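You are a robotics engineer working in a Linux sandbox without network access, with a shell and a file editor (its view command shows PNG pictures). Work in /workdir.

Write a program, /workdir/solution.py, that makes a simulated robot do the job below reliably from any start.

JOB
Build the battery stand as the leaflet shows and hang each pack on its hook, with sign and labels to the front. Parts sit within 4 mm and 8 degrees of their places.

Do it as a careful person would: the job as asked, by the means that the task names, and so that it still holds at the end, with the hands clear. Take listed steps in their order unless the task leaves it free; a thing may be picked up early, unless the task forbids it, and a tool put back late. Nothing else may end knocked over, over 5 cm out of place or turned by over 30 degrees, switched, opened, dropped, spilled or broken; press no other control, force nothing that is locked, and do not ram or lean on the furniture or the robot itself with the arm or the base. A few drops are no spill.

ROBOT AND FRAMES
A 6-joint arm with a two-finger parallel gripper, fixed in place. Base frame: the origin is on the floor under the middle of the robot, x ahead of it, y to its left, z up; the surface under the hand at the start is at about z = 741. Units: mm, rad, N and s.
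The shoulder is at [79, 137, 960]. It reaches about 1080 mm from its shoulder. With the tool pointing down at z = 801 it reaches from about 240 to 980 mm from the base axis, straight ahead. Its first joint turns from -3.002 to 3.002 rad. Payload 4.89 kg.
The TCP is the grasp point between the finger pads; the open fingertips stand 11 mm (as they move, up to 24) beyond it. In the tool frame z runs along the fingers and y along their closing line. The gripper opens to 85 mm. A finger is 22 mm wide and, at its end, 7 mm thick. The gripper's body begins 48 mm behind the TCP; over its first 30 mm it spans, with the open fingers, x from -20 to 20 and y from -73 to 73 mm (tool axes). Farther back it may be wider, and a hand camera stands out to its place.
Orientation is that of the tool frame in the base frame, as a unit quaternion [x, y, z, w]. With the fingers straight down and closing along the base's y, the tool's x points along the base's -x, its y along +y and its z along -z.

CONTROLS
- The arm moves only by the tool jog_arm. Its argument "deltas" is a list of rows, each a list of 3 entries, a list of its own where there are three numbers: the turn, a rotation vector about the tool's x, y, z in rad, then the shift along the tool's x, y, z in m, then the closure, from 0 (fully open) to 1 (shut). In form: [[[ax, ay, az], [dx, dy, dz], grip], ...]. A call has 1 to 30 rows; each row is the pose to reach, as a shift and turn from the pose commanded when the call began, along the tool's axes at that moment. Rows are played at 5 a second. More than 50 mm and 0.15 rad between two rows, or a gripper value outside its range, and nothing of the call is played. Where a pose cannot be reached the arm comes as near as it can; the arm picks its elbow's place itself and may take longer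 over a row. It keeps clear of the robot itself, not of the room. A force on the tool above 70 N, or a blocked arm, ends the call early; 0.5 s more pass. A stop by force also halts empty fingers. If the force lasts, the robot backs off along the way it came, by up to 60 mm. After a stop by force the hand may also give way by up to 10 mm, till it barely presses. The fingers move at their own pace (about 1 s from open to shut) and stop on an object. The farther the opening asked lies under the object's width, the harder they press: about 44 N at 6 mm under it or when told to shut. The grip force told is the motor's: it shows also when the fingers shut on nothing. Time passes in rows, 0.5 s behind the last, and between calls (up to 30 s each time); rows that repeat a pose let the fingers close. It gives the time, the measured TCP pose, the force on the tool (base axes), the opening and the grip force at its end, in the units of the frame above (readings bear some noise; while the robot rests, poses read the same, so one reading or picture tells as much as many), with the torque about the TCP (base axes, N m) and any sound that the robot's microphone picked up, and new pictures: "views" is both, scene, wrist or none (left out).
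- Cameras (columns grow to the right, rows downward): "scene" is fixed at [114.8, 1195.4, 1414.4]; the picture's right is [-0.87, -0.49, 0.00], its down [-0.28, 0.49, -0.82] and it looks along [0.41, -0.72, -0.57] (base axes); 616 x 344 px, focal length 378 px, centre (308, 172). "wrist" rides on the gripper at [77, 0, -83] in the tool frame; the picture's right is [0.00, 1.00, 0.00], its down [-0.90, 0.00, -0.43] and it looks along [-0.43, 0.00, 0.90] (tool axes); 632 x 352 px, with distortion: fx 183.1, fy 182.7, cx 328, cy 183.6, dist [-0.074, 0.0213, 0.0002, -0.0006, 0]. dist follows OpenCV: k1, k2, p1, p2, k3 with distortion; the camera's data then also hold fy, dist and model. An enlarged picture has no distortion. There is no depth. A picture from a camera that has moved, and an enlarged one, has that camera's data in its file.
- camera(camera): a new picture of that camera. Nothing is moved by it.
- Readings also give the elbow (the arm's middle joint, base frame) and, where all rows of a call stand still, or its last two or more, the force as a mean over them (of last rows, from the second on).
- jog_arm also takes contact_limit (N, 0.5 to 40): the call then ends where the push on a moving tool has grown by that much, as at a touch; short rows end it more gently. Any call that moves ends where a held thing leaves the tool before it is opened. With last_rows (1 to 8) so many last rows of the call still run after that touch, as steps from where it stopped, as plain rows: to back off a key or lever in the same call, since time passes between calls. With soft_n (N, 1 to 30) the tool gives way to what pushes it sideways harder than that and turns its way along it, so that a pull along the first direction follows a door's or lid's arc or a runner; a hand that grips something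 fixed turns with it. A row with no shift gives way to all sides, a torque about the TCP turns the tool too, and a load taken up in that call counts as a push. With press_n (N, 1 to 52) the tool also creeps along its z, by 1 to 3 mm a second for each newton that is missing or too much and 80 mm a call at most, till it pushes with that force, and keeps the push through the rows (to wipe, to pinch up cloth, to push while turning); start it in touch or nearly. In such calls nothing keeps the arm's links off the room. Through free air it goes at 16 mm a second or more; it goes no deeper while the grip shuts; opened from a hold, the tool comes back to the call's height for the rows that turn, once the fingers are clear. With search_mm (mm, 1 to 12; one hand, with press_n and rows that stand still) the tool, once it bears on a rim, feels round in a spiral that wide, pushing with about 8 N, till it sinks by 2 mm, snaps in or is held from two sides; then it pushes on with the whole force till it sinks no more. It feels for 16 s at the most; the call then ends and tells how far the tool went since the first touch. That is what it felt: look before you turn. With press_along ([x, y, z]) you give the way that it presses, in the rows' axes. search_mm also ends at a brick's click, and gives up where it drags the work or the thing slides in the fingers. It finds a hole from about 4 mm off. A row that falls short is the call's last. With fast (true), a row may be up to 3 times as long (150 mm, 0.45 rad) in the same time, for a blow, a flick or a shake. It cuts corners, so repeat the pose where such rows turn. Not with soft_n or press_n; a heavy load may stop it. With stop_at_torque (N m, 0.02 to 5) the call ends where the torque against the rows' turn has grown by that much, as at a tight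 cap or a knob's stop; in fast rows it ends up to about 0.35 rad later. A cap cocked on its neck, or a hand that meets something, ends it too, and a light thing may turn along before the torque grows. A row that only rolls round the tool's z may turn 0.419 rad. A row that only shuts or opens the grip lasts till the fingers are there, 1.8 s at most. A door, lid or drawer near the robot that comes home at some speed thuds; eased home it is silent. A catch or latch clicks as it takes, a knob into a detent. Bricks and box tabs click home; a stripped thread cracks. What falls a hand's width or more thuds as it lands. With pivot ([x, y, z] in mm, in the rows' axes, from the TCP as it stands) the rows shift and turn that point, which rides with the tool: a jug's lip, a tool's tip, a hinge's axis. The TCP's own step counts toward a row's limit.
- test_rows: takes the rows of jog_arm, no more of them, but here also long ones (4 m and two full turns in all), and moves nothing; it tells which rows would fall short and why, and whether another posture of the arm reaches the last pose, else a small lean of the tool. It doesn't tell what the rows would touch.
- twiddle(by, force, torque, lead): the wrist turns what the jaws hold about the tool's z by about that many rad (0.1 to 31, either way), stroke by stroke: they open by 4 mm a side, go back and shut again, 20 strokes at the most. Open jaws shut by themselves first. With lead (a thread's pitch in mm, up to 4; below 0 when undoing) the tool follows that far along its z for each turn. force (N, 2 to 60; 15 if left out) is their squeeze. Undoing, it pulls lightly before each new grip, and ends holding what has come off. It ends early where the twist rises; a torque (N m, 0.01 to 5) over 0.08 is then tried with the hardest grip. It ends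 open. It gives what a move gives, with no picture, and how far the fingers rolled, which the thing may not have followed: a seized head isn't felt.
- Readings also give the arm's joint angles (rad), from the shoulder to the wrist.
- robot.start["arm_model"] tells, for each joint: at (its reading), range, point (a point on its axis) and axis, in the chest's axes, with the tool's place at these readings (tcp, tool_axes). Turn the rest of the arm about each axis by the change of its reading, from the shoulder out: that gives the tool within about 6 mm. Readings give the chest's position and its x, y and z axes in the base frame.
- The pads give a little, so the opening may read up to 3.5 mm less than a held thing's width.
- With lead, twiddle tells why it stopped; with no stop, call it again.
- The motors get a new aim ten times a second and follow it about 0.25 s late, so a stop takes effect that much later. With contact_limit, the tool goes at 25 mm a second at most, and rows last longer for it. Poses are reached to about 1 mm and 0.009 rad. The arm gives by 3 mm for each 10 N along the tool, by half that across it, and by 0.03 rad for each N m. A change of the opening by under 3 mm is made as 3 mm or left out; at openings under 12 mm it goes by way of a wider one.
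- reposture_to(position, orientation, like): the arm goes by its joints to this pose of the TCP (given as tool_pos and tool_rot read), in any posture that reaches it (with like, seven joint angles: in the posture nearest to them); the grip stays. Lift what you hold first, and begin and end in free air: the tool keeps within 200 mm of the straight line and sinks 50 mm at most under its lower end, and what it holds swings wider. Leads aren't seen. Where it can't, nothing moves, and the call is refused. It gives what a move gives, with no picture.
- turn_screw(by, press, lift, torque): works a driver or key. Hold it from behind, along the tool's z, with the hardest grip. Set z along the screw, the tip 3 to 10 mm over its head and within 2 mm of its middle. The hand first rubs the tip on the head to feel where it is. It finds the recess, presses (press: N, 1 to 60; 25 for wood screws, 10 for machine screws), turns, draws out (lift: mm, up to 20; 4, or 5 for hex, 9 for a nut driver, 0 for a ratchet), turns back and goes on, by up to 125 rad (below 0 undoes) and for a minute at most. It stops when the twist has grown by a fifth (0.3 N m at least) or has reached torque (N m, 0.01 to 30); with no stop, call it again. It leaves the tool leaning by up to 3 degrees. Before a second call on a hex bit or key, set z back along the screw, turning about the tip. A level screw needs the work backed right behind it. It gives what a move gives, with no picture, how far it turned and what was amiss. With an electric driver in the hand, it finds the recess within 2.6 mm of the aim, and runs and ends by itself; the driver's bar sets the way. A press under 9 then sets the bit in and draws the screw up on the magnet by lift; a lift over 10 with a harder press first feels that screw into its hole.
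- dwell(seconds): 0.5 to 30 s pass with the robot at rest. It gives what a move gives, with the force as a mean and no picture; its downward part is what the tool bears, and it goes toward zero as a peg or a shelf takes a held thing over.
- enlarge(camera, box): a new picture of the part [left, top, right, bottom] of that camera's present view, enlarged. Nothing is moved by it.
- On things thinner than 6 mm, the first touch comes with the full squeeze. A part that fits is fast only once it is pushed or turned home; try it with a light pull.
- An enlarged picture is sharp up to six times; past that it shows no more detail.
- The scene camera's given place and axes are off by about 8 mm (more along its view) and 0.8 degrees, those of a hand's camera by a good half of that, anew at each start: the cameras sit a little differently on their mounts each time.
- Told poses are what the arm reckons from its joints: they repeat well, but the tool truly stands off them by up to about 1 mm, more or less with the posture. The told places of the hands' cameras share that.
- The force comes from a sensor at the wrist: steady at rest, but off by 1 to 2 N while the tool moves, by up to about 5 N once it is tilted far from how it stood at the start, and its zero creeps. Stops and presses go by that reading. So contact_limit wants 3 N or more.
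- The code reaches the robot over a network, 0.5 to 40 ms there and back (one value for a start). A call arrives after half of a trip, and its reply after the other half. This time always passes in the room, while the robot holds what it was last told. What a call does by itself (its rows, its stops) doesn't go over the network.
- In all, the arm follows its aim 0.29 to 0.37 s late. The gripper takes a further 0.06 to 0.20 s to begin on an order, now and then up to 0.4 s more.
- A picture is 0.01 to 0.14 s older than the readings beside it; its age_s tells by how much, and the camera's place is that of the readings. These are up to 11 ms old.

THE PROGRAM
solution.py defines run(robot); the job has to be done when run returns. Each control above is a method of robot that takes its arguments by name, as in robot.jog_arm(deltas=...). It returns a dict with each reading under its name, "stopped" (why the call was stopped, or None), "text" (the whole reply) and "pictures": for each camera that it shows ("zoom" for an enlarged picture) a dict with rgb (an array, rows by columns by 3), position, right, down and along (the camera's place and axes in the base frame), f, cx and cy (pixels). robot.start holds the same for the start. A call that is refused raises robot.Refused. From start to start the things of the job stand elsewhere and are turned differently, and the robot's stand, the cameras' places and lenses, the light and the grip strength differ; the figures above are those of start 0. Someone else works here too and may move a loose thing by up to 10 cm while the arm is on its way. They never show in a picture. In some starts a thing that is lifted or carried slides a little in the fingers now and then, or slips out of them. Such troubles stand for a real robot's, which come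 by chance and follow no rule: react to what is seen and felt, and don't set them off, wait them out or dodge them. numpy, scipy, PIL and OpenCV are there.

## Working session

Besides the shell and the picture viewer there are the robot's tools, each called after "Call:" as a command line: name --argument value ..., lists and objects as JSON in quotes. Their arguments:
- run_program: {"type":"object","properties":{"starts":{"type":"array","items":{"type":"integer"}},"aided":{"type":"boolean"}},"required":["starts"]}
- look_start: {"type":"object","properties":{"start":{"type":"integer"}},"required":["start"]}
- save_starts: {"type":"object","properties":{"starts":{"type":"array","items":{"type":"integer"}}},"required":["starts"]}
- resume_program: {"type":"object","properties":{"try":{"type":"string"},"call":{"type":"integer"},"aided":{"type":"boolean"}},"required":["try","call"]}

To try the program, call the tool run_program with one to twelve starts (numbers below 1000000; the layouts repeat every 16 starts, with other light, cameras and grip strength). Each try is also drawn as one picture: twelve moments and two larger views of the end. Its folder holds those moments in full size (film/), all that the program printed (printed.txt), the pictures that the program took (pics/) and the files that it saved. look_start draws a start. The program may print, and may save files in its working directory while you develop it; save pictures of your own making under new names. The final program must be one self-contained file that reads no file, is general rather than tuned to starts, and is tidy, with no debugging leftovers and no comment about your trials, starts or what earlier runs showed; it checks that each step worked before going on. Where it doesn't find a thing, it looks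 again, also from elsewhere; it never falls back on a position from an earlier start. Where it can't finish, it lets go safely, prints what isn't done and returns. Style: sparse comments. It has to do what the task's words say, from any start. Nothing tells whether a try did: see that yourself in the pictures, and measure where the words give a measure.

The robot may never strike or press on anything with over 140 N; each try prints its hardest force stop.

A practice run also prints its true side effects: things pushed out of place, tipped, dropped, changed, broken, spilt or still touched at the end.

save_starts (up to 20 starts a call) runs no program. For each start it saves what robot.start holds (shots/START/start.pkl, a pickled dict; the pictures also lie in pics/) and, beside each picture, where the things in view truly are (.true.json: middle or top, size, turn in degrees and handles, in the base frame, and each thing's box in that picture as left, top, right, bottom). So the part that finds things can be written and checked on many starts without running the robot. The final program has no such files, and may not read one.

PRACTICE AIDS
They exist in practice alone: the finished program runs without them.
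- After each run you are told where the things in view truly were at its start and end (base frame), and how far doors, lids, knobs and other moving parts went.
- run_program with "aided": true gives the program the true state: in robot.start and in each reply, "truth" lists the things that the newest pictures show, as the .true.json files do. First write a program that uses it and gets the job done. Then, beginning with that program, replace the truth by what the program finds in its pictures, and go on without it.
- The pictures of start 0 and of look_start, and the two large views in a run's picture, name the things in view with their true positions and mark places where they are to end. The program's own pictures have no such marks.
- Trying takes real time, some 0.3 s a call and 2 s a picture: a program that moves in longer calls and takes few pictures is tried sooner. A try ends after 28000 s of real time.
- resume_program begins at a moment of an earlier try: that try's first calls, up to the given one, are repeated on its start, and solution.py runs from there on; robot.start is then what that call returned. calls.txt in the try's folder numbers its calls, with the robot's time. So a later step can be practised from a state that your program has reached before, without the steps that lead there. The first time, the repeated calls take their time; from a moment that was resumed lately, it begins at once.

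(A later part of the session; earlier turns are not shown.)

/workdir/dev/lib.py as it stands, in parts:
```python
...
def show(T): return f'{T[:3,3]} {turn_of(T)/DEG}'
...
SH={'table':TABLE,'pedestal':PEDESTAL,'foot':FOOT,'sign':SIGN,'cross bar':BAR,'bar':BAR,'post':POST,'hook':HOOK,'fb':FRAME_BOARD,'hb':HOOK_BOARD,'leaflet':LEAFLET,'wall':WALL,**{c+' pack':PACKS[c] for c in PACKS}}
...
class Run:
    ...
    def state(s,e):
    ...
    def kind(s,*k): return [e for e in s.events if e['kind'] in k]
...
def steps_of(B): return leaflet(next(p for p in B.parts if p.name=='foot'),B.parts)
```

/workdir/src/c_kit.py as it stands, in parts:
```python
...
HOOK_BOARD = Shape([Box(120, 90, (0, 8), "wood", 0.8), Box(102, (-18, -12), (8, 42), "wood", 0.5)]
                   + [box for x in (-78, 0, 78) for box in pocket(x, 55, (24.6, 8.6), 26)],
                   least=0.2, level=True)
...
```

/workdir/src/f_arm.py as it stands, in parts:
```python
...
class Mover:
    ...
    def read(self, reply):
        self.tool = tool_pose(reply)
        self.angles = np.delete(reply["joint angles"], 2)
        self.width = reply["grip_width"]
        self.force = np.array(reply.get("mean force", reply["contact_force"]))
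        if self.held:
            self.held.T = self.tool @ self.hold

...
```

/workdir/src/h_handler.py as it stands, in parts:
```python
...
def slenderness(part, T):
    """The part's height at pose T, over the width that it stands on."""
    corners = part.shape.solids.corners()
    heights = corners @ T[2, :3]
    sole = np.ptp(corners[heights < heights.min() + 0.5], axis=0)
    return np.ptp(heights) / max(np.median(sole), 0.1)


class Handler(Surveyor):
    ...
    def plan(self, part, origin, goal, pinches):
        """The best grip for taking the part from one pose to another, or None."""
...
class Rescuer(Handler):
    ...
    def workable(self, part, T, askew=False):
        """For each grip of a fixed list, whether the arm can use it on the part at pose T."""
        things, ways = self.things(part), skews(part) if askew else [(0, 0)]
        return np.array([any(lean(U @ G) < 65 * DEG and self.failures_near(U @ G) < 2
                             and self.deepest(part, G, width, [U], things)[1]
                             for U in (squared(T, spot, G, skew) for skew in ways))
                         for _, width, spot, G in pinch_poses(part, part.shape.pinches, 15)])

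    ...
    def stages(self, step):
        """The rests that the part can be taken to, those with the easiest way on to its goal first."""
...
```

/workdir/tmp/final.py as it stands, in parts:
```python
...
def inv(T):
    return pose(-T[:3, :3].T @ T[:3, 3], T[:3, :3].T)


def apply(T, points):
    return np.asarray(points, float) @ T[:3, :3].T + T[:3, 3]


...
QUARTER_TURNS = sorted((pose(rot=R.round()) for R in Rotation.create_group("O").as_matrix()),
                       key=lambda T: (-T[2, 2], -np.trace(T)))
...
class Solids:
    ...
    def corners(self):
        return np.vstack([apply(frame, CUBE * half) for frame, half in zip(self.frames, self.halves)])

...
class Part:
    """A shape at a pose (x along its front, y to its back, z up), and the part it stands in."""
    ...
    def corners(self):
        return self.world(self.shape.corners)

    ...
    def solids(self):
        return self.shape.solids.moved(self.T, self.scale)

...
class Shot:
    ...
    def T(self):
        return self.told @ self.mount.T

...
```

```bash
cd /workdir && cat src/b_parts.py src/c_kit.py
```

```text
class Box:
    """A rounded box; unpainted ones only stand in the way and are not looked for."""

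    def __init__(self, x, y, z, paint=None, radius=0.0, frame=np.eye(4)):
        low, high = np.array([sorted(v) if np.ndim(v) else (-v, v) for v in (x, y, z)], float).T
        self.frame = frame @ pose((low + high) / 2)
        self.half = (high - low) / 2
        self.paint, self.radius = paint, radius

    def moved(self, T):
        return Box(*self.half, self.paint, self.radius, T @ self.frame)


class Solids:
    """Boxes in one frame, for tests on many points, rays or other boxes at once."""

    def __init__(self, frames=(), halves=()):
        self.frames = np.reshape(frames, (-1, 4, 4))
        self.halves = np.reshape(halves, (-1, 3))
        self.centres, self.axes = self.frames[:, :3, 3], self.frames[:, :3, :3]

    @classmethod
    def of(cls, boxes):
        return cls([box.frame for box in boxes], [box.half for box in boxes])

    def __add__(self, other):
        return Solids(np.concatenate([self.frames, other.frames]), np.vstack([self.halves, other.halves]))

    def moved(self, T, scale=1.0):
        frames = self.frames.copy()
        frames[:, :3, 3] *= scale
        return Solids(T @ frames, self.halves * scale)

    def corners(self):
        return np.vstack([apply(frame, CUBE * half) for frame, half in zip(self.frames, self.halves)])

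    def local(self, points):
        return (points[None] - self.centres[:, None]) @ self.axes

    def distances(self, points):
        return norm(np.maximum(np.abs(self.local(points)) - self.halves[:, None], 0))

    def contain(self, points):
        return (self.distances(points) == 0).any(axis=0)

    def hide(self, points, eye):
        start = self.local(eye[None])
        way = self.local(points) - start + 1e-9
        a, b = (-self.halves[:, None] - start) / way, (self.halves[:, None] - start) / way
        enter, leave = np.minimum(a, b).max(axis=2), np.maximum(a, b).min(axis=2)
        return ((0 < enter) & (enter < leave) & (enter < 1)).any(axis=0)

    def gap(self, other, limit=30.0):
        """The least room between these boxes and the others, up to limit; negative on overlap."""
        j, i = np.nonzero(other.distances(self.centres) - norm(self.halves) < limit)
        A, B = self.axes[i].transpose(0, 2, 1), other.axes[j].transpose(0, 2, 1)
        crossed = np.cross(A[:, :, None], B[:, None]).reshape(-1, 9, 3)
        lines = np.concatenate([A, B, unit(crossed + 1e-6 * A[:, :1])], axis=1)
        room = (np.abs(lines @ (self.centres[i] - other.centres[j])[..., None])
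                - np.abs(lines @ self.axes[i]) @ self.halves[i, :, None]
                - np.abs(lines @ other.axes[j]) @ other.halves[j, :, None])
        return room.max(axis=1).min(initial=limit)


class Shape:
    """Boxes, with points inside them and along their edges to look for in pictures.

    least: the share of its edges that has to show for it to count as seen.
    pinches: (closing axis, width, spot) for each way to grip it, the usual one first.
    marks: (patch, busy) for patches on its front and back that show print or a hole, or are plain.
    twin: it is the same when turned front to back. level: it stands flat on the table."""

    def __init__(self, boxes, least=0.0, outlines=(), pinches=(), marks=(), twin=False, level=False):
        self.boxes, self.least, self.pinches, self.marks = boxes, least, pinches, marks
        self.twin, self.level = twin, level
        self.solids = Solids.of(boxes)
        self.painted = [box for box in boxes if box.paint]
        rows = [row for box in self.painted for row in self.edges(box)]
        for start, end, out, paint in outlines:
            start, end, out = (np.array(v, float) for v in (start, end, out))
            rows += [(p, unit(end - start), out, 0 * out, 0 * out, 0, paint) for p in self.spread(start, end)]
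        if rows:
            (self.points, self.tangents, self.a, self.b, self.air,
             self.radii, self.paints) = map(np.array, zip(*rows))
        if self.painted:
            self.corners = np.vstack([apply(box.frame, CUBE * box.half) for box in self.painted])
            self.centre = (self.corners.min(axis=0) + self.corners.max(axis=0)) / 2
            self.size = np.ptp(self.corners, axis=0)
            self.levers = norm(np.cross(np.eye(3)[:, None], self.points - self.centre)).mean(axis=1)

    def edges(self, box):
        """Rows of point, tangent, the two faces' normals, the way into the open, radius and paint."""
        for i, sa, sb in itertools.product(range(3), SIDES, SIDES):
            j, k = (i + 1) % 3, (i + 2) % 3
            axes, reach = box.frame[:3, :3].T, box.half[i] - box.radius
            if reach < 0.5:
                continue
            a, b = sa * axes[j], sb * axes[k]
            middle = box.frame[:3, 3] + a * box.half[j] + b * box.half[k]
            points = self.spread(middle - reach * axes[i], middle + reach * axes[i])
            sides = np.array([a + b, a - b, b - a])
            vacant = np.array([~self.solids.contain(points + 0.1 * side) for side in sides]).T
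            for point, free in zip(points, vacant):
                if free.sum() % 2:
                    radius = box.radius * free[0]
                    yield point - radius * (a + b), axes[i], a, b, sides[free][0], radius, box.paint

    def faces(self):
        """Spots on the painted faces, and their normals."""
        spots, normals = [], []
        for box, axis, side in itertools.product(self.painted, range(3), SIDES):
            local = RNG.uniform(-0.7, 0.7, (int(2 + 2 * np.sqrt(box.half.prod() / box.half[axis])), 3))
            local[:, axis] = side
            spots += list(apply(box.frame, local * box.half))
            normals += [side * box.frame[:3, axis]] * len(local)
        return np.array(spots), np.array(normals)

    @staticmethod
    def spread(start, end):
        count = int(np.ceil(2.2 * np.sqrt(norm(end - start))))
        return start + np.outer((np.arange(count) + 1) / (count + 1), end - start)


class Part:
    """A shape at a pose (x along its front, y to its back, z up), and the part it stands in."""

    def __init__(self, name, shape, T=np.eye(4), scale=1.0, base=None):
        self.name, self.shape, self.T, self.scale, self.base = name, shape, T, scale, base
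        self.lost = self.strayed = False
        self.shots, self.source = [], None

    @property
    def centre(self):
        return self.world(self.shape.centre)

    @property
    def corners(self):
        return self.world(self.shape.corners)

    @property
    def solids(self):
        return self.shape.solids.moved(self.T, self.scale)

    @property
    def root(self):
        return self.base.root if self.base else self

    def at(self, x=0, y=0, z=0):
        return self.T @ pose(np.array([x, y, z]) * self.scale)

    def world(self, points):
        return apply(self.T, np.array(points) * self.scale)

    def placed(self, T):
        return Part(self.name, self.shape, T, self.scale)


# ---------------------------------------------------------------- the kit, at scale 1

HOOK_PLACES = {"orange": -58, "green": 0, "blue": 58}
HOLE = np.array([0, 0, 82])
PEG = [(0, -72, 12.2), (0, -64, 11.7), (0, -48.5, 8), (0, -32.5, 8)]


def pocket(x, y, inner, top):
    a, b = inner
    return ([Box(a + 3, (s * b, s * (b + 3)), (8, top), "wood", frame=shift(x, y)) for s in SIDES]
            + [Box((s * a, s * (a + 3)), b, (8, top), "wood", frame=shift(x, y)) for s in SIDES])


FOOT = Shape([Box(122, 58, (0, 12), "red", 1.3)]
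             + [Box(12.3, 12.3, (12, 50), "black", frame=shift(100 * s, 30)) for s in SIDES],
             least=0.48, level=True)
POST = Shape([Box(8, 8, (0, 137), "black")] + [Box(8, (3.4 * s, 8 * s), (137, 175), "black") for s in SIDES],
             least=0.35, twin=True,
             pinches=[(axis, 16, (0, 0, z)) for z in (140, 120, 95, 167, 30, 8) for axis in (1, 0)])
SLOT = Shape([], least=0.22, outlines=[((x, 3.4 * s, z), (end, 3.4 * s, 175), -s * Y, "black") for s in SIDES
                                       for x, z, end in ((-8, 175, 8), (-8, 165, -8), (8, 165, 8))])
BAR = Shape([Box(109.2, 3, (0, 22), "white", 0.5)]
            + [Box((109.2 * s, 121 * s), 5.7, (0, 22), "white", 1.0) for s in SIDES]
            + [Box(1.6, 3, (22, 27), "white", frame=shift(x + 12.5 * s))
               for x in HOOK_PLACES.values() for s in SIDES],
            least=0.3, twin=True,
            pinches=[(1, 6, (x, 0, 18.5)) for x in (0, -29, 29)]
            + [(2, 22, (x, 0, 11)) for x in (-29, 29, -110, 110)])
HOOK = Shape([Box(8, 6.5, (20, 28), "steel", 0.6),
              Box(2, (-4, -50), (6, 10), "steel", 2),
              Box(2, (2, -11), 2, "steel", 2, shift(0, -48.5, 8) @ turn(-X * 13.5 * DEG))]
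             + [Box(8, (3.5 * s, 6.5 * s), (0, 20), "steel") for s in SIDES],
             least=0.3, pinches=[(1, 13, (0, 0, 22.5)), (0, 16, (0, 0, 20)), (2, 28, (0, 0, 14))])
SIGN = Shape([Box(108, 3, (20, 68), "yellow", 0.5)]
             + [Box((91.2 * s, 108 * s), 3, (0, 20), "yellow") for s in SIDES]
             + [Box((80 * s, 91.2 * s), 5, (0, 20), "yellow") for s in SIDES],
             least=0.42, marks=[(Box(85, (3 * s, 3 * s), (34, 54)), s < 0) for s in SIDES],
             pinches=[(1, 6, (x, 0, 42)) for x in (0, -29, 29)] + [(2, 48, (x, 0, 44)) for x in (0, -29, 29)])
PACKS = {paint: Shape([Box(24, 1.5, (0, 92), paint, 0.4), Box(23, 8, (0, 60))], least=0.42,
                      pinches=[(1, 3, (18 * s, 0, 74)) for s in SIDES] + [(0, 48, (0, 0, z)) for z in (50, 30)],
                      marks=[(Box(x, (1.5 * s, 1.5 * s), z), busy) for s in SIDES for x, z, busy in (
                          (19, (64, 72), s < 0), (7, (76, 89), True),
                          ((9, 21), (77, 88), False), ((-9, -21), (77, 88), False))])
         for paint in HOOK_PLACES}
FRAME_BOARD = Shape([Box(135, 85, (0, 8), "wood", 0.8)] + pocket(0, 0, (108.6, 5.6), 21)
                    + pocket(0, -62, (121.6, 6.4), 14)
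                    + pocket(-50, 60, (8.6, 8.6), 36) + pocket(50, 60, (8.6, 8.6), 36), least=0.2, level=True)
HOOK_BOARD = Shape([Box(120, 90, (0, 8), "wood", 0.8), Box(102, (-18, -12), (8, 42), "wood", 0.5)]
                   + [box for x in (-78, 0, 78) for box in pocket(x, 55, (24.6, 8.6), 26)],
                   least=0.2, level=True)

# Where the parts come on their boards.
RACKS = {FRAME_BOARD: [("post", POST, (-50, 60, 8)), ("post", POST, (50, 60, 8)),
                       ("cross bar", BAR, (0, -62, 8)), ("sign", SIGN, (0, 0, 8))],
         HOOK_BOARD: [("hook", HOOK, (x, -15, 22)) for x in (-78, 0, 78)]
         + [(f"{paint} pack", PACKS[paint], (x, 55, 8)) for paint, x in zip(PACKS, (0, 78, -78))]}

LEAFLET = Shape([Box(209, (0, 2), (0, 297), "white", frame=shift(0, -93, 2.5) @ turn(-X * 28 * DEG)),
                 Box(208, (-15, 96), (0, 130)), Box(208, (48, 90), (0, 250))], least=0.35, level=True)
# Bounds on the wall and its shelf, from the middle of the table, which is midway between the boards.
WALL = Shape([Box(1500, (335, 600), (0, 1200)), Box(1500, (45, 600), (625, 1200))])
TABLE = Shape([Box(2000, 2000, (-200, 0))])
PEDESTAL = Shape([Box((-160, 170), 150, (0, 1000))])
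TABLE_HEIGHT = 741

CAMERA = pose((77, 0.5, -83.2), np.array([[0, 1, 0], [-0.9027, 0, -0.4303], [-0.4303, 0, 0.9027]]).T)
OPEN_HAND = Solids.of([Box(20, 78, (-90, 25)), Box((-56, 108), 24, (-130, -70))])
OPEN_FINGERS = Shape([], outlines=[line for s in SIDES for line in (
    ((-11, 42.5 * s, -24), (-11, 42.5 * s, 4), -s * Y, "black"),
    ((-5, 42.7 * s, 11), (5, 42.7 * s, 11), -s * Y, "black"),
    ((11, 48.95 * s, -1), (11, 48.95 * s, 5), s * Y, "black"),
    ((10, 43.5 * s, 8.35), (10, 48.5 * s, 8.35), Z, "black"),
    ((16, 9 * s, -51.75), (16, 15 * s, -51.75), Z, "black"))])


def fingertip(width):
    """How far the fingertips stand beyond the TCP at this opening."""
    return np.sqrt(57.15 ** 2 - (width / 2 - 5) ** 2) - 32.7


@functools.lru_cache(maxsize=200)
def gripper(width):
    """The bulk of the hand and its camera at this opening, in the tool's frame."""
    y, z = width / 2, fingertip(width)
    boxes = [Box(20, 20, (-52, -62)), Box(31, 43, (-60, -80)), Box(40, 43, (-80, -150)),
             Box((-46, 42), 42, (-150, -300)), Box((-56, -30), 19, (-79, -121)),
             Box(18, 23, (-29, -1), frame=CAMERA), Box((30, 75), 15, (-98, -128))]
    for s in SIDES:
        boxes += [Box(11, (s * y, s * (y + 6.5)), (z - 4, z - 38)),
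                  Box(7, (s * y, s * (y + 6.5)), (z, z - 4)),
                  Box(8, (s * (y + 6), s * (y + 13)), (z - 10, z - 40)),
                  Box(20, (s * (y + 1), s * (y + 16)), (z - 37, -62)),
                  Box(15, (s * (y + 10), s * (y + 34)), (z - 45, z - 68)),
                  Box(15, (s * 20, s * max(y + 34, 65)), (z - 68, -90))]
    return Solids.of(boxes)
```

```bash
cd /workdir && cat > dev/t_415.py <<'E'
exec(open('/workdir/dev/lib.py').read())
R=Run('053_start415')
es=R.kind('restage')
print(len(es))
for e in es[-13:][:3]:
    B=R.state(e); p=B.parts[e['index']]; st=[s for s in steps_of(B) if s.part is p][0]
    print(e['call'],p.name,show(p.T), 'z range',p.solids.corners()[:,2].min(),p.solids.corners()[:,2].max(),'table',B.table.T[2,3])
    t=time.time()
    first=B.workable(p,p.T,askew=True); print('first',np.nonzero(first)[0])
    S=B.stages(st); print('stages',len(S),time.time()-t)
    n=0
    for rest in S:
        g=B.plan(p,p.T,rest,p.shape.pinches)
        n+=g is not None
    print('plans',n,time.time()-t)
    rests=list(B.rests(p))
    for r in rests[::6]:
        print(r[:3,:3].round(1).tolist(),np.nonzero(B.workable(p,r))[0])
    break
E
python dev/t_415.py
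```

```text
17
589 orange pack [597.78 578.06 763.39] [-79.88 -61.12 -80.54] z range 740.0421158371834 787.497359792797 table 740.0555450159936
first [12 14 35 37 58 60 62 83 85 87]
stages 0 17.67338728904724
plans 0 17.673407077789307
[[0.1, 1.0, 0.0], [-1.0, 0.1, 0.0], [0.0, 0.0, 1.0]] [ 20  22  23  24  25  26  27  28  29  68  69  70  71  72  73  74  75  76  77 106 110 112 114 116 127 129 131 135 154 158 160 162 164 175 177 179 183]
[[1.0, -0.1, 0.0], [0.1, 1.0, 0.0], [0.0, 0.0, 1.0]] [ 18  20  22  23  24  25  26  27  29  31  33  66  68  70  71  72  73  74  75  77  79  81 104 106 110 112 131 135 137 154 158 179 183]
[[-1.0, 0.1, 0.0], [-0.1, -1.0, 0.0], [0.0, 0.0, 1.0]] [ 19  21  22  23  24  25  26  27  28  30  32  67  69  70  71  72  73  74  75  76  78  80 106 110 112 129 131 135 137 154 158 179 183]
[[-0.1, -1.0, 0.0], [1.0, -0.1, 0.0], [0.0, 0.0, 1.0]] [ 20  21  22  23  24  25  26  27  28  29  69  70  71  72  73  74  75  76  77 102 104 106 110 131 135 137 139 141 150 152 154 158 179 183 185 187 189]
[[0.1, 0.0, -1.0], [-1.0, 0.0, -0.1], [0.0, 1.0, 0.0]] [115 117 118 119 120 121 122 123 124 126 128 163 165 166 167 168 169 170 171 172 174]
[[0.1, 0.0, 1.0], [-1.0, 0.0, 0.1], [0.0, -1.0, 0.0]] [ 96  97  98  99 100 102 104 139 141 142 143 144 145 146 148 150 152 187 189 191]
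[[-1.0, 0.0, -0.1], [-0.1, 0.0, 1.0], [0.0, 1.0, 0.0]] [118 119 120 121 122 123 164 166 167 168 169 170 171]
[[1.0, 0.0, 0.1], [0.1, 0.0, -1.0], [0.0, 1.0, 0.0]] [118 119 120 121 122 123 166 167 168 169 170 171]
[[-1.0, 0.0, 0.1], [-0.1, 0.0, -1.0], [0.0, -1.0, 0.0]] [ 96  97  98  99 142 143 144 145 146 147 190 191]
[[1.0, 0.0, -0.1], [0.1, 0.0, 1.0], [0.0, -1.0, 0.0]] [ 96  97  98  99 142 143 144 145 146 147 189 190 191]
[[-0.1, 0.0, 1.0], [1.0, 0.0, 0.1], [0.0, 1.0, 0.0]] [114 116 118 119 120 121 122 123 125 127 129 162 164 166 168 169 171 173 175 177]
[[-0.1, 0.0, -1.0], [1.0, 0.0, -0.1], [0.0, -1.0, 0.0]] [ 96  97  98  99 101 103 105 138 140 142 143 144 145 146 147 149 151 186 188 190 191]
```

```bash
cd /workdir && cat > dev/t_sl.py <<'E'
exec(open('/workdir/dev/lib.py').read())
for n in ('post','cross bar','hook','sign','orange pack'):
    p=Part(n,SH[n])
    print(n,sorted({(tuple(np.round(Q[2,:3]).astype(int).tolist()),round(float(slenderness(p,Q)),1)) for Q in QUARTER_TURNS}))
R=Run('053_start408')
es=R.kind('restage')
print(len(es))
for e in es:
    B=R.state(e); p=B.parts[e['index']]; hb=[q for q in B.parts if q.shape is HOOK_BOARD][0]
    print(e['call'],p.name,show(inv(hb.T)@p.T),(inv(hb.T)@p.T)[:3,2],apply(inv(hb.T),p.centre))
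print(show(hb.T))
E
python dev/t_sl.py; grep -n "Trying\|Stopped\|DROP\|drop" runs/053_start408/printed.txt | head -40; cat dev/t_rescue.py
```

```text
post [((-1, 0, 0), 1.0), ((0, -1, 0), 1.0), ((0, 0, -1), 10.9), ((0, 0, 1), 10.9), ((0, 1, 0), 1.0), ((1, 0, 0), 1.0)]
cross bar [((-1, 0, 0), 21.2), ((0, -1, 0), 0.5), ((0, 0, -1), 4.5), ((0, 0, 1), 2.4), ((0, 1, 0), 0.5), ((1, 0, 0), 21.2)]
hook [((-1, 0, 0), 1.2), ((0, -1, 0), 4.1), ((0, 0, -1), 2.2), ((0, 0, 1), 2.2), ((0, 1, 0), 661.6), ((1, 0, 0), 1.2)]
sign [((-1, 0, 0), 36.0), ((0, -1, 0), 0.5), ((0, 0, -1), 11.3), ((0, 0, 1), 6.8), ((0, 1, 0), 0.5), ((1, 0, 0), 36.0)]
orange pack [((-1, 0, 0), 16.0), ((0, -1, 0), 0.3), ((0, 0, -1), 30.7), ((0, 0, 1), 5.8), ((0, 1, 0), 0.3), ((1, 0, 0), 16.0)]
14
274 hook [-191.68  -80.24   18.36] [-89.48 -17.28  17.23] [-0.37  0.93 -0.01] [-196.6   -67.93   42.82]
550 green pack [29.83 17.04 23.9 ] [ 84.74 -59.31 -90.03] [-1.    0.07  0.01] [-12.65  20.09  24.5 ]
585 green pack [54.08 14.14 12.48] [ 66.34 -67.94 -72.91] [-1.    0.04  0.06] [11.59 15.66 14.99]
621 green pack [80.84 14.8  13.76] [ 69.26 -66.4  -71.37] [-1.   -0.01  0.04] [38.27 14.43 15.39]
656 green pack [54.3  17.09 13.77] [ 67.99 -66.98 -70.75] [-1.   -0.    0.04] [11.75 16.92 15.63]
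692 green pack [82.82 17.58 14.24] [ 69.6  -65.51 -68.56] [-1.   -0.05  0.03] [40.3  15.49 15.67]
738 green pack [105.42  10.14  14.52] [ 66.4  -70.24 -72.95] [-1.    0.06  0.03] [62.93 12.71 15.96]
774 green pack [79.26 11.53 14.43] [ 66.07 -70.65 -73.03] [-1.    0.07  0.03] [36.79 14.38 15.83]
809 green pack [52.07 14.39 13.37] [ 66.41 -68.49 -72.11] [-1.    0.03  0.05] [ 9.55 15.79 15.47]
846 green pack [80.75 14.43 12.22] [ 68.48 -65.21 -71.58] [-1.   -0.02  0.06] [38.24 13.74 14.78]
881 green pack [53.96 16.55 13.09] [ 67.65 -66.92 -71.22] [-1.    0.    0.05] [11.42 16.62 15.21]
916 green pack [85.47 11.23 13.53] [ 66.32 -68.69 -71.97] [-1.    0.03  0.05] [42.95 12.68 15.56]
951 green pack [57.7  13.65 14.07] [ 66.3  -69.62 -71.79] [-1.    0.04  0.04] [15.17 15.44 15.65]
988 green pack [88.16 10.6  14.3 ] [ 67.12 -68.89 -71.87] [-1.    0.03  0.04] [45.61 11.95 15.87]
[405.19 444.54 741.68] [  0.     0.   -52.89]
18:Trying again: the post slipped out of the fingers.
72:[244] DROP hook [-41.4  -6.9 202.3]
74:Trying again: the hook slipped out of the fingers.
149:[519] DROP green pack [  21.5 -335.9  230.8]
151:Trying again: the green pack slipped out of the fingers.
271:Stopped: the green pack could not be fitted. Not done: green pack, blue pack, sign.
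exec(open('/workdir/dev/lib.py').read())
def solve(B,st,verbose=True):
    p=st.part; out=[]; t=time.time()
    for _ in range(5):
        g=B.plan(p,p.T,st.place(),st.pinches)
        if g: out.append('GO(%.0f,%.0f,w%.0f)'%(lean(g.T@g.tool)/DEG,lean(st.place()@g.tool)/DEG,g.opening)); break
        for rest in B.stages(st):
            g=B.plan(p,p.T,rest,p.shape.pinches)
            if g: p.T=rest; out.append('%s@%s'%(rest[2,:3].round().astype(int),apply(inv(B.wall.T),p.centre)[:2].round().astype(int))); break
        else:
            L=[]; B.grip=B.release=lambda *a:None
            def move(T,*a,**k): L.append(T); B.tool=T
            B.move=move
            try: T=p.T; B.shove(p); p.lost=False; p.T=pose((L[1]-L[0])[:3,3]*.8)@T; out.append('SHOVE %.0f/%.0f'%(norm((L[1]-L[0])[:3,3]),lean(L[0])/DEG))
            except Trouble: out.append('STUCK'); break
    return ' '.join(out)+' %.0fs'%(time.time()-t)
if __name__=='__main__':
    for a in sys.argv[1:]:
        r,call=a.split(':'); R=Run(r); e=[e for e in R.kind('measure') if e['call']<int(call)][-1]; B=R.state(e)
        p=B.parts[e['index'][0]] if len(e['index'])==1 else [p for p in B.parts if p.lost][0]; p.lost=False; st=[s for s in steps_of(B) if s.part is p][0]
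        print(a,p.name,solve(B,st),flush=True)
```

```bash
cd /workdir && cat src/g_observer.py src/g_survey.py
```

```text
# ---------------------------------------------------------------- looking

class Observer(Mover):
    """Takes pictures and keeps the model of the things true to them."""
    GRAIN = 0.3

    def __init__(self, robot):
        super().__init__(robot)
        self.mounts = {"wrist": Mount(), "scene": Mount()}

    def zoom(self, camera, box, most=np.inf):
        picture = self.robot.enlarge(camera=camera, box=[float(v) for v in box])["pictures"]["zoom"]
        return Shot(picture, self.mounts[camera], self.bulk() + (self.held.solids if self.held else Solids()), most)

    def bulk(self):
        return gripper(self.width).moved(self.tool) + self.chain.links(self.angles)

    def look(self, points, camera="wrist", margin=8):
        """An enlarged picture of the points, and of the margin around them, from where the camera is."""
        lens = self.robot.start["pictures"][camera]
        told = self.tool @ CAMERA if camera == "wrist" else camera_pose(lens)
        q = apply(inv(told @ self.mounts[camera].T), (points[:, None] + margin * CUBE).reshape(-1, 3))
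        rays = np.c_[np.clip(q[:, :2] / np.maximum(q[:, 2:], 5), -2, 2), np.ones(len(q))]
        matrix = np.array([[lens["f"], 0, lens["cx"]], [0, lens["f"], lens["cy"]], [0, 0, 1]])
        pixels = cv2.projectPoints(rays, 0 * X, 0 * X, matrix, np.array(lens.get("dist", np.zeros(5))))[0][:, 0]
        size = np.array(lens["rgb"].shape[1::-1])
        low, high = np.clip(pixels.min(axis=0), 0, size), np.clip(pixels.max(axis=0), 0, size)
        half = np.maximum((high - low) / 2, size / 11.8)
        middle = np.clip((low + high) / 2, half, size - half)
        return self.zoom(camera, [*(middle - half), *(middle + half)], max(q[:, 2].mean(), 80) / self.GRAIN)

    def view(self, points, toward, distance=220, skip=()):
        """Brings the hand's camera to see the points, from as near the direction `toward` as it can."""
        centre = (points.min(axis=0) + points.max(axis=0)) / 2
        distance = max(distance, 2 * norm(points - centre).max())
        # A lost part may stand upright anywhere.
        height = max((p.shape.size[2] - 8 for p in self.parts if p.lost and p.shape.painted), default=0)
        things, screens = self.things() + self.table.solids.moved(shift(z=height)), self.things(self.table, *skip)
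        load = self.load() if self.held else gripper(85)
        options = []
        for azimuth, tilt, far in itertools.product(range(0, 360, 30), (10, 22, 35, 48), (1, 1.35, 1.7)):
            back = direction(heading(toward) + azimuth * DEG, tilt * DEG)
            eye = centre + back * distance * far
            cost = norm(back - toward) + 0.3 * far + 0.7 * screens.hide(points, eye).mean()
            for roll, pan in itertools.product(range(0, 360, 45), (-22, 22) if self.held else (0,)):
                T = (pose(eye) @ turn(swing(Z, back)) @ hand((0, 0, 0), heading(back) + roll * DEG, -10 * DEG)
                     @ turn(X * pan * DEG) @ pose(-CAMERA[:3, 3]))
                x, y, z = (apply(inv(T), points) - CAMERA[:3, 3]).T
                missed = ((x < -0.58 * z) | (x > 0.33 * z) | (np.abs(y) > 1.2 * z)).mean()
                options.append((cost + 1.5 * missed + 0.2 * lean(T) + 0.05 * norm(T[:3, 0] - self.aim[:3, 0]), T))
        for _, T in sorted(options, key=lambda option: option[0]):
            route = self.clearance(T, things, load) > 22 and self.route(T)
            if route:
                self.go(T, route)
                if self.closure and not self.held:
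                    self.grip(85)
                return
        raise Trouble("the camera can't get a view")

    def tour(self, points, azimuths, tilt=35, distance=220, skip=(), front=None):
        """Stops at views of the points from these azimuths, in degrees from the front or the robot's side."""
        centre = points.mean(axis=0)
        front = heading(self.chain.points[0] - centre if front is None else front)
        ways = [direction(front + azimuth * DEG, tilt * DEG) for azimuth in azimuths]
        for toward in sorted(ways, key=lambda way: way @ (centre - self.tool[:3, 3])):
            yield self.view(points, toward, distance, skip)

    def screens(self, *skip):
        return self.things(*skip, *(p for p in self.parts if not p.shape.painted))

    def carriers(self):
        return [p for p in self.parts if p.shape in (FOOT, *RACKS)]

    def riders(self, part):
        return [p for p in self.parts if p.base is part]

    def update(self, part, T):
        """Moves a part of the model, with all that stands in it."""
        for rider in self.riders(part):
            self.update(rider, T @ inv(part.T) @ rider.T)
        part.T = T

    def match(self, part, T, shots, room, search=True):
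        """The score and pose of the best fit of the part near pose T."""
        guess = part.placed(T)
        return fit([(guess, shot) for shot in shots], {guess: room}, self.screens(part), search), guess.T

    def confirm(self, part):
        """Whether the part is still in its place, as seen from where the camera is; refines its pose."""
        shot, room = self.look(part.corners, margin=12), slack(part.shape)
        score, T = self.match(part, part.T, [shot], room * (1.5, 1.5, 1.5, 0.2, 0.2, 1.5, 0))
        sight = unit(part.centre - shot.T[:3, 3])
        if score < 0.8 * part.shape.least or norm(np.cross(sight, part.placed(T).centre - part.centre)) > 3.5:
            return False
        self.update(part, self.match(part, part.T, part.shots + [shot] * 2, 0.5 * room)[1])
        return True

    def measure(self, *parts):
        """Fits the parts to new pictures; returns those that are not where they were thought to be."""
        points = np.vstack([part.corners for part in parts])
        last = parts[-1]
        front = None if last.shape.twin or last.shape.level or last.T[2, 2] < 0.9 else -last.T[:3, 1]
        views = [[self.look(part.corners, margin=14) for part in parts]
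                 for _ in self.tour(points, (-50, 50), skip=parts, front=front)]
        missing = []
        for part, shots in zip(parts, zip(*views)):
            part.shots = list(shots)
            score, T = self.match(part, part.T, shots, slack(part.shape))
            if score > part.shape.least and markings(part.placed(T), shots, self.screens(part)) > -0.1:
                self.update(part, T)
            else:
                missing.append(part)
        return missing

    def locate(self, *parts):
        """Makes sure of where the parts are, wherever that may be."""
        known = [part for part in parts if not part.lost]
        missing = self.measure(*known) if known else []
        carriers = {part.root for part in missing if part.root.shape.level}
        if carriers:
            for carrier in carriers:
                self.track(carrier)
            missing = self.measure(*missing)
        for part in parts:
            if part.shape.level and part in missing:
                raise Trouble(f"the {part.name} can't be made out")
            if part.lost or part in missing:
                self.find(part)

    def relocate(self, *parts):
        """Locates parts that seem to have been moved."""
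        if parts[0].root.shape.level:
            self.track(parts[0].root)
        self.locate(*parts)

    def spot(self, part, looks, shots, centre, radius, doubt=0.0):
        """Searches the shots for a level part; `looks` is its shape with all that it carries."""
        family, room = self.family(part), leeway(2, 2, min(doubt, 1.5), 0, 0, 1, 0.004 * (doubt > 0))
        for _ in range(3):
            fits = []
            for merit, guess in search(part, shots, self.things(*family), centre, radius, doubt):
                for T in (guess.T, guess.T @ FLIP):
                    found = Part(part.name, looks, T, guess.scale)
                    score = fit([(found, shot) for shot in shots], {found: room}, self.screens(*family))
                    fits.append((score + merit, score, found))
            _, score, found = best_of(fits)
            if score > looks.least:
                return found
        return None

    def track(self, part):
        """Finds the foot or a board anew, keeping the hand above wherever it may have been moved to."""
        family = [p for p in self.family(part) if not p.lost]
        boxes = [box.moved(pose(D[:3, 3] / part.scale, D[:3, :3]))
                 for p in family for D in [inv(part.T) @ p.T] for box in p.shape.boxes]
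        looks = Shape(boxes, least=min(1.3 * part.shape.least, 0.4), level=True)
        zone = Part("zone", Shape([Box(*looks.size[:2] / 2 + 100, (0, looks.size[2]))]), part.T)
        sunk = part.T[2, 3] + looks.size[2] + 25 - self.load().moved(self.aim).corners()[:, 2].min()
        self.go(self.raised(self.aim, self.aim[2, 3] + max(sunk, 0)))
        with self.avoiding(zone):
            shots = self.overview(self.floor(part.centre))
        found = self.spot(part, looks, shots, self.floor(part.centre), 260)
        if found and norm(part.placed(found.T).corners - part.corners).max() > 3:
            self.update(part, found.T)

    def overview(self, centre):
        return [self.look(ring(centre, 230)) for _ in self.tour(ring(centre, 160), (-120, 0, 120), 25, 380)]

    def floor(self, point):
        return np.r_[point[:2], self.table.T[2, 3]]

    def family(self, part):
        return [part] + [p for rider in self.riders(part) for p in self.family(rider)]

    def find(self, part):
        """Searches the table for a loose part, beginning where it was last."""
        finds = [(0, part.T, [])]
        part.lost, part.base = True, None
        for rider in self.riders(part):
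            rider.base = None
        for lead in self.leads(part):
            with contextlib.suppress(Trouble):
                finds.append(self.examine(part, lead))
            if best_of(finds)[0] > max(1.4 - 0.03 * len(finds), 1.1) * part.shape.least:
                break
        score, T, shots = best_of(finds)
        if score < part.shape.least:
            raise Trouble(f"the {part.name} is nowhere to be seen")
        part.T, part.shots, part.lost, part.strayed = T, shots, False, True

    def leads(self, part):
        """Poses in which the part may be, from wide views."""
        if part.solids.gap(self.things()) < 3:
            yield part.placed(part.T)
        outskirts = self.wall.world([(0, -220, 0), (400, -220, 0), (450, 100, 0), (-400, -220, 0), (-450, 100, 0)])
        for centre in [part.centre, *(carrier.centre for carrier in self.carriers()), *outskirts]:
            centre, visited, guesses = self.floor(centre), [], []
            with contextlib.suppress(Trouble):
                guesses = search(part, self.overview(centre), self.things(), centre, 260)
            for _, lead in guesses:
                if len(visited) < 2 and all(norm(lead.centre - spot) > 30 for spot in visited):
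                    visited.append(lead.centre)
                    yield lead

    def examine(self, part, lead, follow=True):
        """Looks closely where the part seems to lie; returns the best rating, its pose and the pictures."""
        radius = norm(part.shape.size) / 2 + 25
        points = np.vstack([ring(lead.centre, 0.7 * radius), lead.corners])
        with self.avoiding(lead):
            shots = [self.look(points, margin=20) for _ in self.tour(points, (-120, 0, 120), skip=[lead])]
        poses = [self.match(part, lead.T, shots, 4 * slack(part.shape))[1]]
        poses += [guess.T for _, guess in search(part, shots, self.things(), self.floor(lead.centre), radius)]
        fits = sorted((self.rate(part, T, shots) for T in poses), key=lambda row: -row[0])
        rating, T = best_of(self.rate(part, self.right_way_round(part, T, shots), shots) for _, T in fits[:3])
        framed = all(shot.inside(shot.project(part.placed(T).corners)).all() for shot in shots)
        if follow and rating > part.shape.least and not framed:
            return self.examine(part, part.placed(T), False)
        return rating, T, shots

    def rate(self, part, T, shots):
        """Fits the part near pose T and rates that by every view, by its paint and by how it rests."""
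        score, T = self.match(part, T, shots, slack(part.shape))
        guess, screens = part.placed(T), self.screens(part)
        worst = min(self.match(part, T, [shot], leeway(), False)[0] for shot in shots)
        paint = min(painted_share(guess, shots, screens) / 0.35, 1)
        misfit = np.clip((abs(guess.solids.gap(self.things(part, self.pedestal))) - 2) / 40, 0, 0.15)
        return (score + worst) / 2 * paint - misfit + 0.2 * markings(guess, shots, screens), T

    def right_way_round(self, part, T, shots, handicap=0.0):
        """Of the poses that fill the same space as T, the one that explains the most edges."""
        body = Solids.of([box for box in part.shape.painted if box.half.max() > 5]).corners() * part.scale
        size, middle, fits = np.ptp(body, axis=0), pose((body.min(axis=0) + body.max(axis=0)) / 2), []
        for Q in QUARTER_TURNS:
            if np.allclose(np.abs(apply(Q, size)), size):
                rating, U = self.rate(part, T @ middle @ Q @ inv(middle), shots)
                solids = part.placed(U).solids + self.screens(part)
                count = sum(Edges(part.placed(U), shot, solids + shot.cover).count for shot in shots)
                fits.append(((rating - 0.15 - 0.08 * (U[2, 2] < -0.9) - handicap * bool(fits)) * count, U))
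        return best_of(fits)[1]

    def sight_fork(self, post):
        """A standing post's pose, by which way its fork can be seen through; upside down if by neither."""
        slot, top = Part("slot", SLOT, scale=post.scale), post.world(SLOT.points)
        fits = [(SLOT.least, post.at(z=POST.size[2]) @ turn(X * np.pi))]
        for _ in self.tour(top, range(0, 360, 90), skip=[post], front=post.T[:3, 0]):
            shot = self.look(top)
            x, y = np.abs(apply(inv(post.T), shot.T[:3, 3])[:2])
            T = post.T if x > y else post.T @ turn(Z * np.pi / 2)
            fits.append((self.match(slot, T, [shot], leeway(0.7, 0.7, 0.5))[0], T))
        return best_of(fits)[1]


class Surveyor(Observer):
    """Finds the foot, the boards and the cameras' true poses before the work begins."""

    def lookout(self, bearing):
        """Goes to a high pose close to the robot, as near the bearing as the arm allows."""
        for angle in np.linspace(bearing, 0, 12):
            at = np.r_[self.chain.points[0, :2], TABLE_HEIGHT + 335] + 475 * direction(angle, 90 * DEG)
            T = self.raised(hand(at, angle, 10 * DEG), at[2])
            route = self.headroom(T, 0.15) > 10 and self.route(T)
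            if route:
                return self.go(T, route)
        raise Trouble("there is no free way for the arm")

    def panorama(self, bearing):
        self.lookout(bearing)
        return self.look(ring(self.floor(self.chain.points[0] + 620 * direction(bearing, 90 * DEG)), 450))

    def sight_fingers(self):
        """Sets the hand's camera by how it sees the open fingers."""
        fingers, mount = Part("fingers", OPEN_FINGERS, self.tool), self.mounts["wrist"]
        points = OPEN_FINGERS.points
        groups = [points] + [points[s * points[:, 1] > 30] for s in SIDES]
        sightings = [(fingers, self.look(fingers.world(group), margin=16)) for group in groups]
        fits = []
        for y, z in itertools.product((-4, 4), range(-12, 13, 6)):
            mount.T = shift(0, y, z)
            fit(sightings[:1], {mount: leeway(4, 3, 3, 0.5, 0.5, 0.5)})
            fits.append((fit(sightings, {mount: leeway(1, 1, 1, 0.3, 0.3, 0.3)}), mount.T))
        mount.T = best_of(fits)[1]
        return sightings

    def spot_foot(self):
        first = self.chain.bearing(self.tool[:3, 3])
        for bearing in (first, 0, 0.6, -0.6, 1.2, -1.2):
            shot = self.panorama(bearing)
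            foot = self.spot(Part("foot", FOOT, scale=0.96), FOOT, [shot], self.floor(self.tool[:3, 3]), 700, 14)
            if foot:
                return foot
        raise Trouble("the foot is nowhere to be seen")

    def spot_board(self, shape, foot, shots):
        boxes = [box.moved(pose(spot)) for _, kind, spot in RACKS[shape] for box in kind.boxes]
        looks = Shape(shape.boxes + boxes, least=0.33, level=True)
        for offsets in ((), (-50, 50), (-15, 15)):
            shots += [self.panorama(self.chain.bearing(foot.centre) + offset * DEG) for offset in offsets]
            board = self.spot(Part("board", shape, scale=foot.scale), looks, shots, foot.T[:3, 3], 550, 2)
            if board:
                return board
        raise Trouble("a parts board is nowhere to be seen")

    def spot_leaflet(self, board, shots):
        """Looks for the leaflet's easel behind a board."""
        leaflet, x = Part("leaflet", LEAFLET), apply(inv(self.wall.T), board.centre)[0]
        for reach in (120, 280):
            fits = [self.match(leaflet, self.wall.at(x + aside, 213), shots, leeway(12, 10, 0.5, 0, 0, 2))
                    for aside in range(-reach, reach + 1, 40)]
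            score, leaflet.T = best_of(fits)
            if score > LEAFLET.least:
                return leaflet
            shots = shots + [self.panorama(self.chain.bearing(board.centre))]
        raise Trouble("the leaflet is nowhere to be seen")

    def calibrate(self, foot, fingers, shots):
        """Fits the foot and the hand's camera to each other, in views from all round."""
        mount, sightings = self.mounts["wrist"], [(foot, shot) for shot in shots]
        fit(sightings, {foot: leeway(3, 3, 3, 0, 0, 1, 0.005), mount: leeway(0.5, 0.5, 0.3, 0.4, 0.4, 0.1)})
        fit(fingers * 6 + sightings,
            {foot: leeway(1, 1, 1, 0, 0, 0.5, 0.005), mount: leeway(0.7, 0.7, 0.5, 0.3, 0.3, 0.1)})
        self.table.T = shift(z=foot.T[2, 3])
        if min(self.match(foot, foot.T, [shot], 0.2 * slack(FOOT), False)[0] for shot in shots) < FOOT.least:
            raise Trouble("the views of the foot don't agree")

    def circle(self, foot):
        """Pictures of the foot with the hand turned three ways."""
        bearing = self.chain.bearing(foot.centre)
        for yaw, tilt in ((-85, 5), (0, 30), (85, 5)):
            poses = (hand(foot.centre, bearing + share * yaw * DEG, tilt * DEG)
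                     @ pose(-CAMERA[:3, 3] - distance * direction(np.pi, 10 * DEG))
                     for share in (1, 0.7, 0.4) for distance in (300, 350, 400))
            things, load = self.things(), self.load()
            self.go(next((T for T in poses if self.clearance(T, things, load) > 25), self.aim))
            yield self.look(foot.corners, margin=20)

    def survey(self):
        """Returns the foot; the other parts go into the model where their boards should hold them."""
        self.parts = [self.table, self.wall, self.pedestal]
        self.lookout(self.chain.bearing(self.tool[:3, 3]))
        fingers = self.sight_fingers()
        foot = self.spot_foot()
        self.parts.append(foot)
        shots, close = [], []
        for offset in (-28, 0, 28):
            shots.append(self.panorama(self.chain.bearing(foot.centre) + offset * DEG))
            close.append(self.look(foot.corners, margin=45))
        again = self.spot(foot, FOOT, close, self.floor(foot.centre), 150, 14)
        if not again:
            raise Trouble("the foot is not where it seemed to be")
        foot.T, foot.scale = again.T, again.scale
        self.calibrate(foot, fingers, close)
        boards = {}
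        for shape in RACKS:
            boards[shape] = self.spot_board(shape, foot, shots)
            self.parts.append(boards[shape])
        a, b = (board.T for board in boards.values())
        line = (b - a)[:3, 3] * np.sign((b - a)[:3, 3] @ a[:3, 0])
        self.wall.T, self.wall.lost = upright((a + b)[:3, 3] / 2, heading(line)), False
        self.parts.append(self.spot_leaflet(boards[FRAME_BOARD], shots))
        self.calibrate(foot, fingers, close + list(self.circle(foot)))
        for board in boards.values():
            board.scale = foot.scale
            T = pose(self.floor(board.T[:3, 3]), board.T[:3, :3])
            board.T = self.match(board, T, shots, 2 * slack(board.shape))[1]
        self.sight_scene([foot, *boards.values()])
        for shape, board in boards.items():
            board.shape = shape
            self.parts += [Part(name, kind, board.at(*spot), foot.scale, board) for name, kind, spot in RACKS[shape]]
        self.sort_packs(shots)
        return foot

    def sight_scene(self, parts):
        """Sets the fixed camera by how it sees these parts."""
        mount = self.mounts["scene"]
        wide = self.look(np.vstack([part.corners for part in parts]), "scene", 50)
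        fit([(part, wide) for part in parts], {mount: leeway(6, 6, 12, 0.7, 0.7, 0.7)})
        fit([(part, self.look(part.corners, "scene", 20)) for part in parts], {mount: leeway(2, 2, 4, 0.1, 0.1, 0.2)})

    def sort_packs(self, shots):
        """Tells by their colours which pack stands in which pocket."""
        packs = [part for part in self.parts if part.shape in PACKS.values()]

        def likeness(pack, T):
            seen = [colours(pack.placed(T), Box(18, (-1.5, -1.5), (25, 88)), shot, Solids()) for shot in shots]
            return sum(np.median(tint(rgb, pack.shape.paints[0])) for rgb in seen if rgb is not None)

        orders = itertools.permutations(pack.T for pack in packs)
        for pack, T in zip(packs, max(orders, key=lambda poses: sum(map(likeness, packs, poses)))):
            pack.T = T
```

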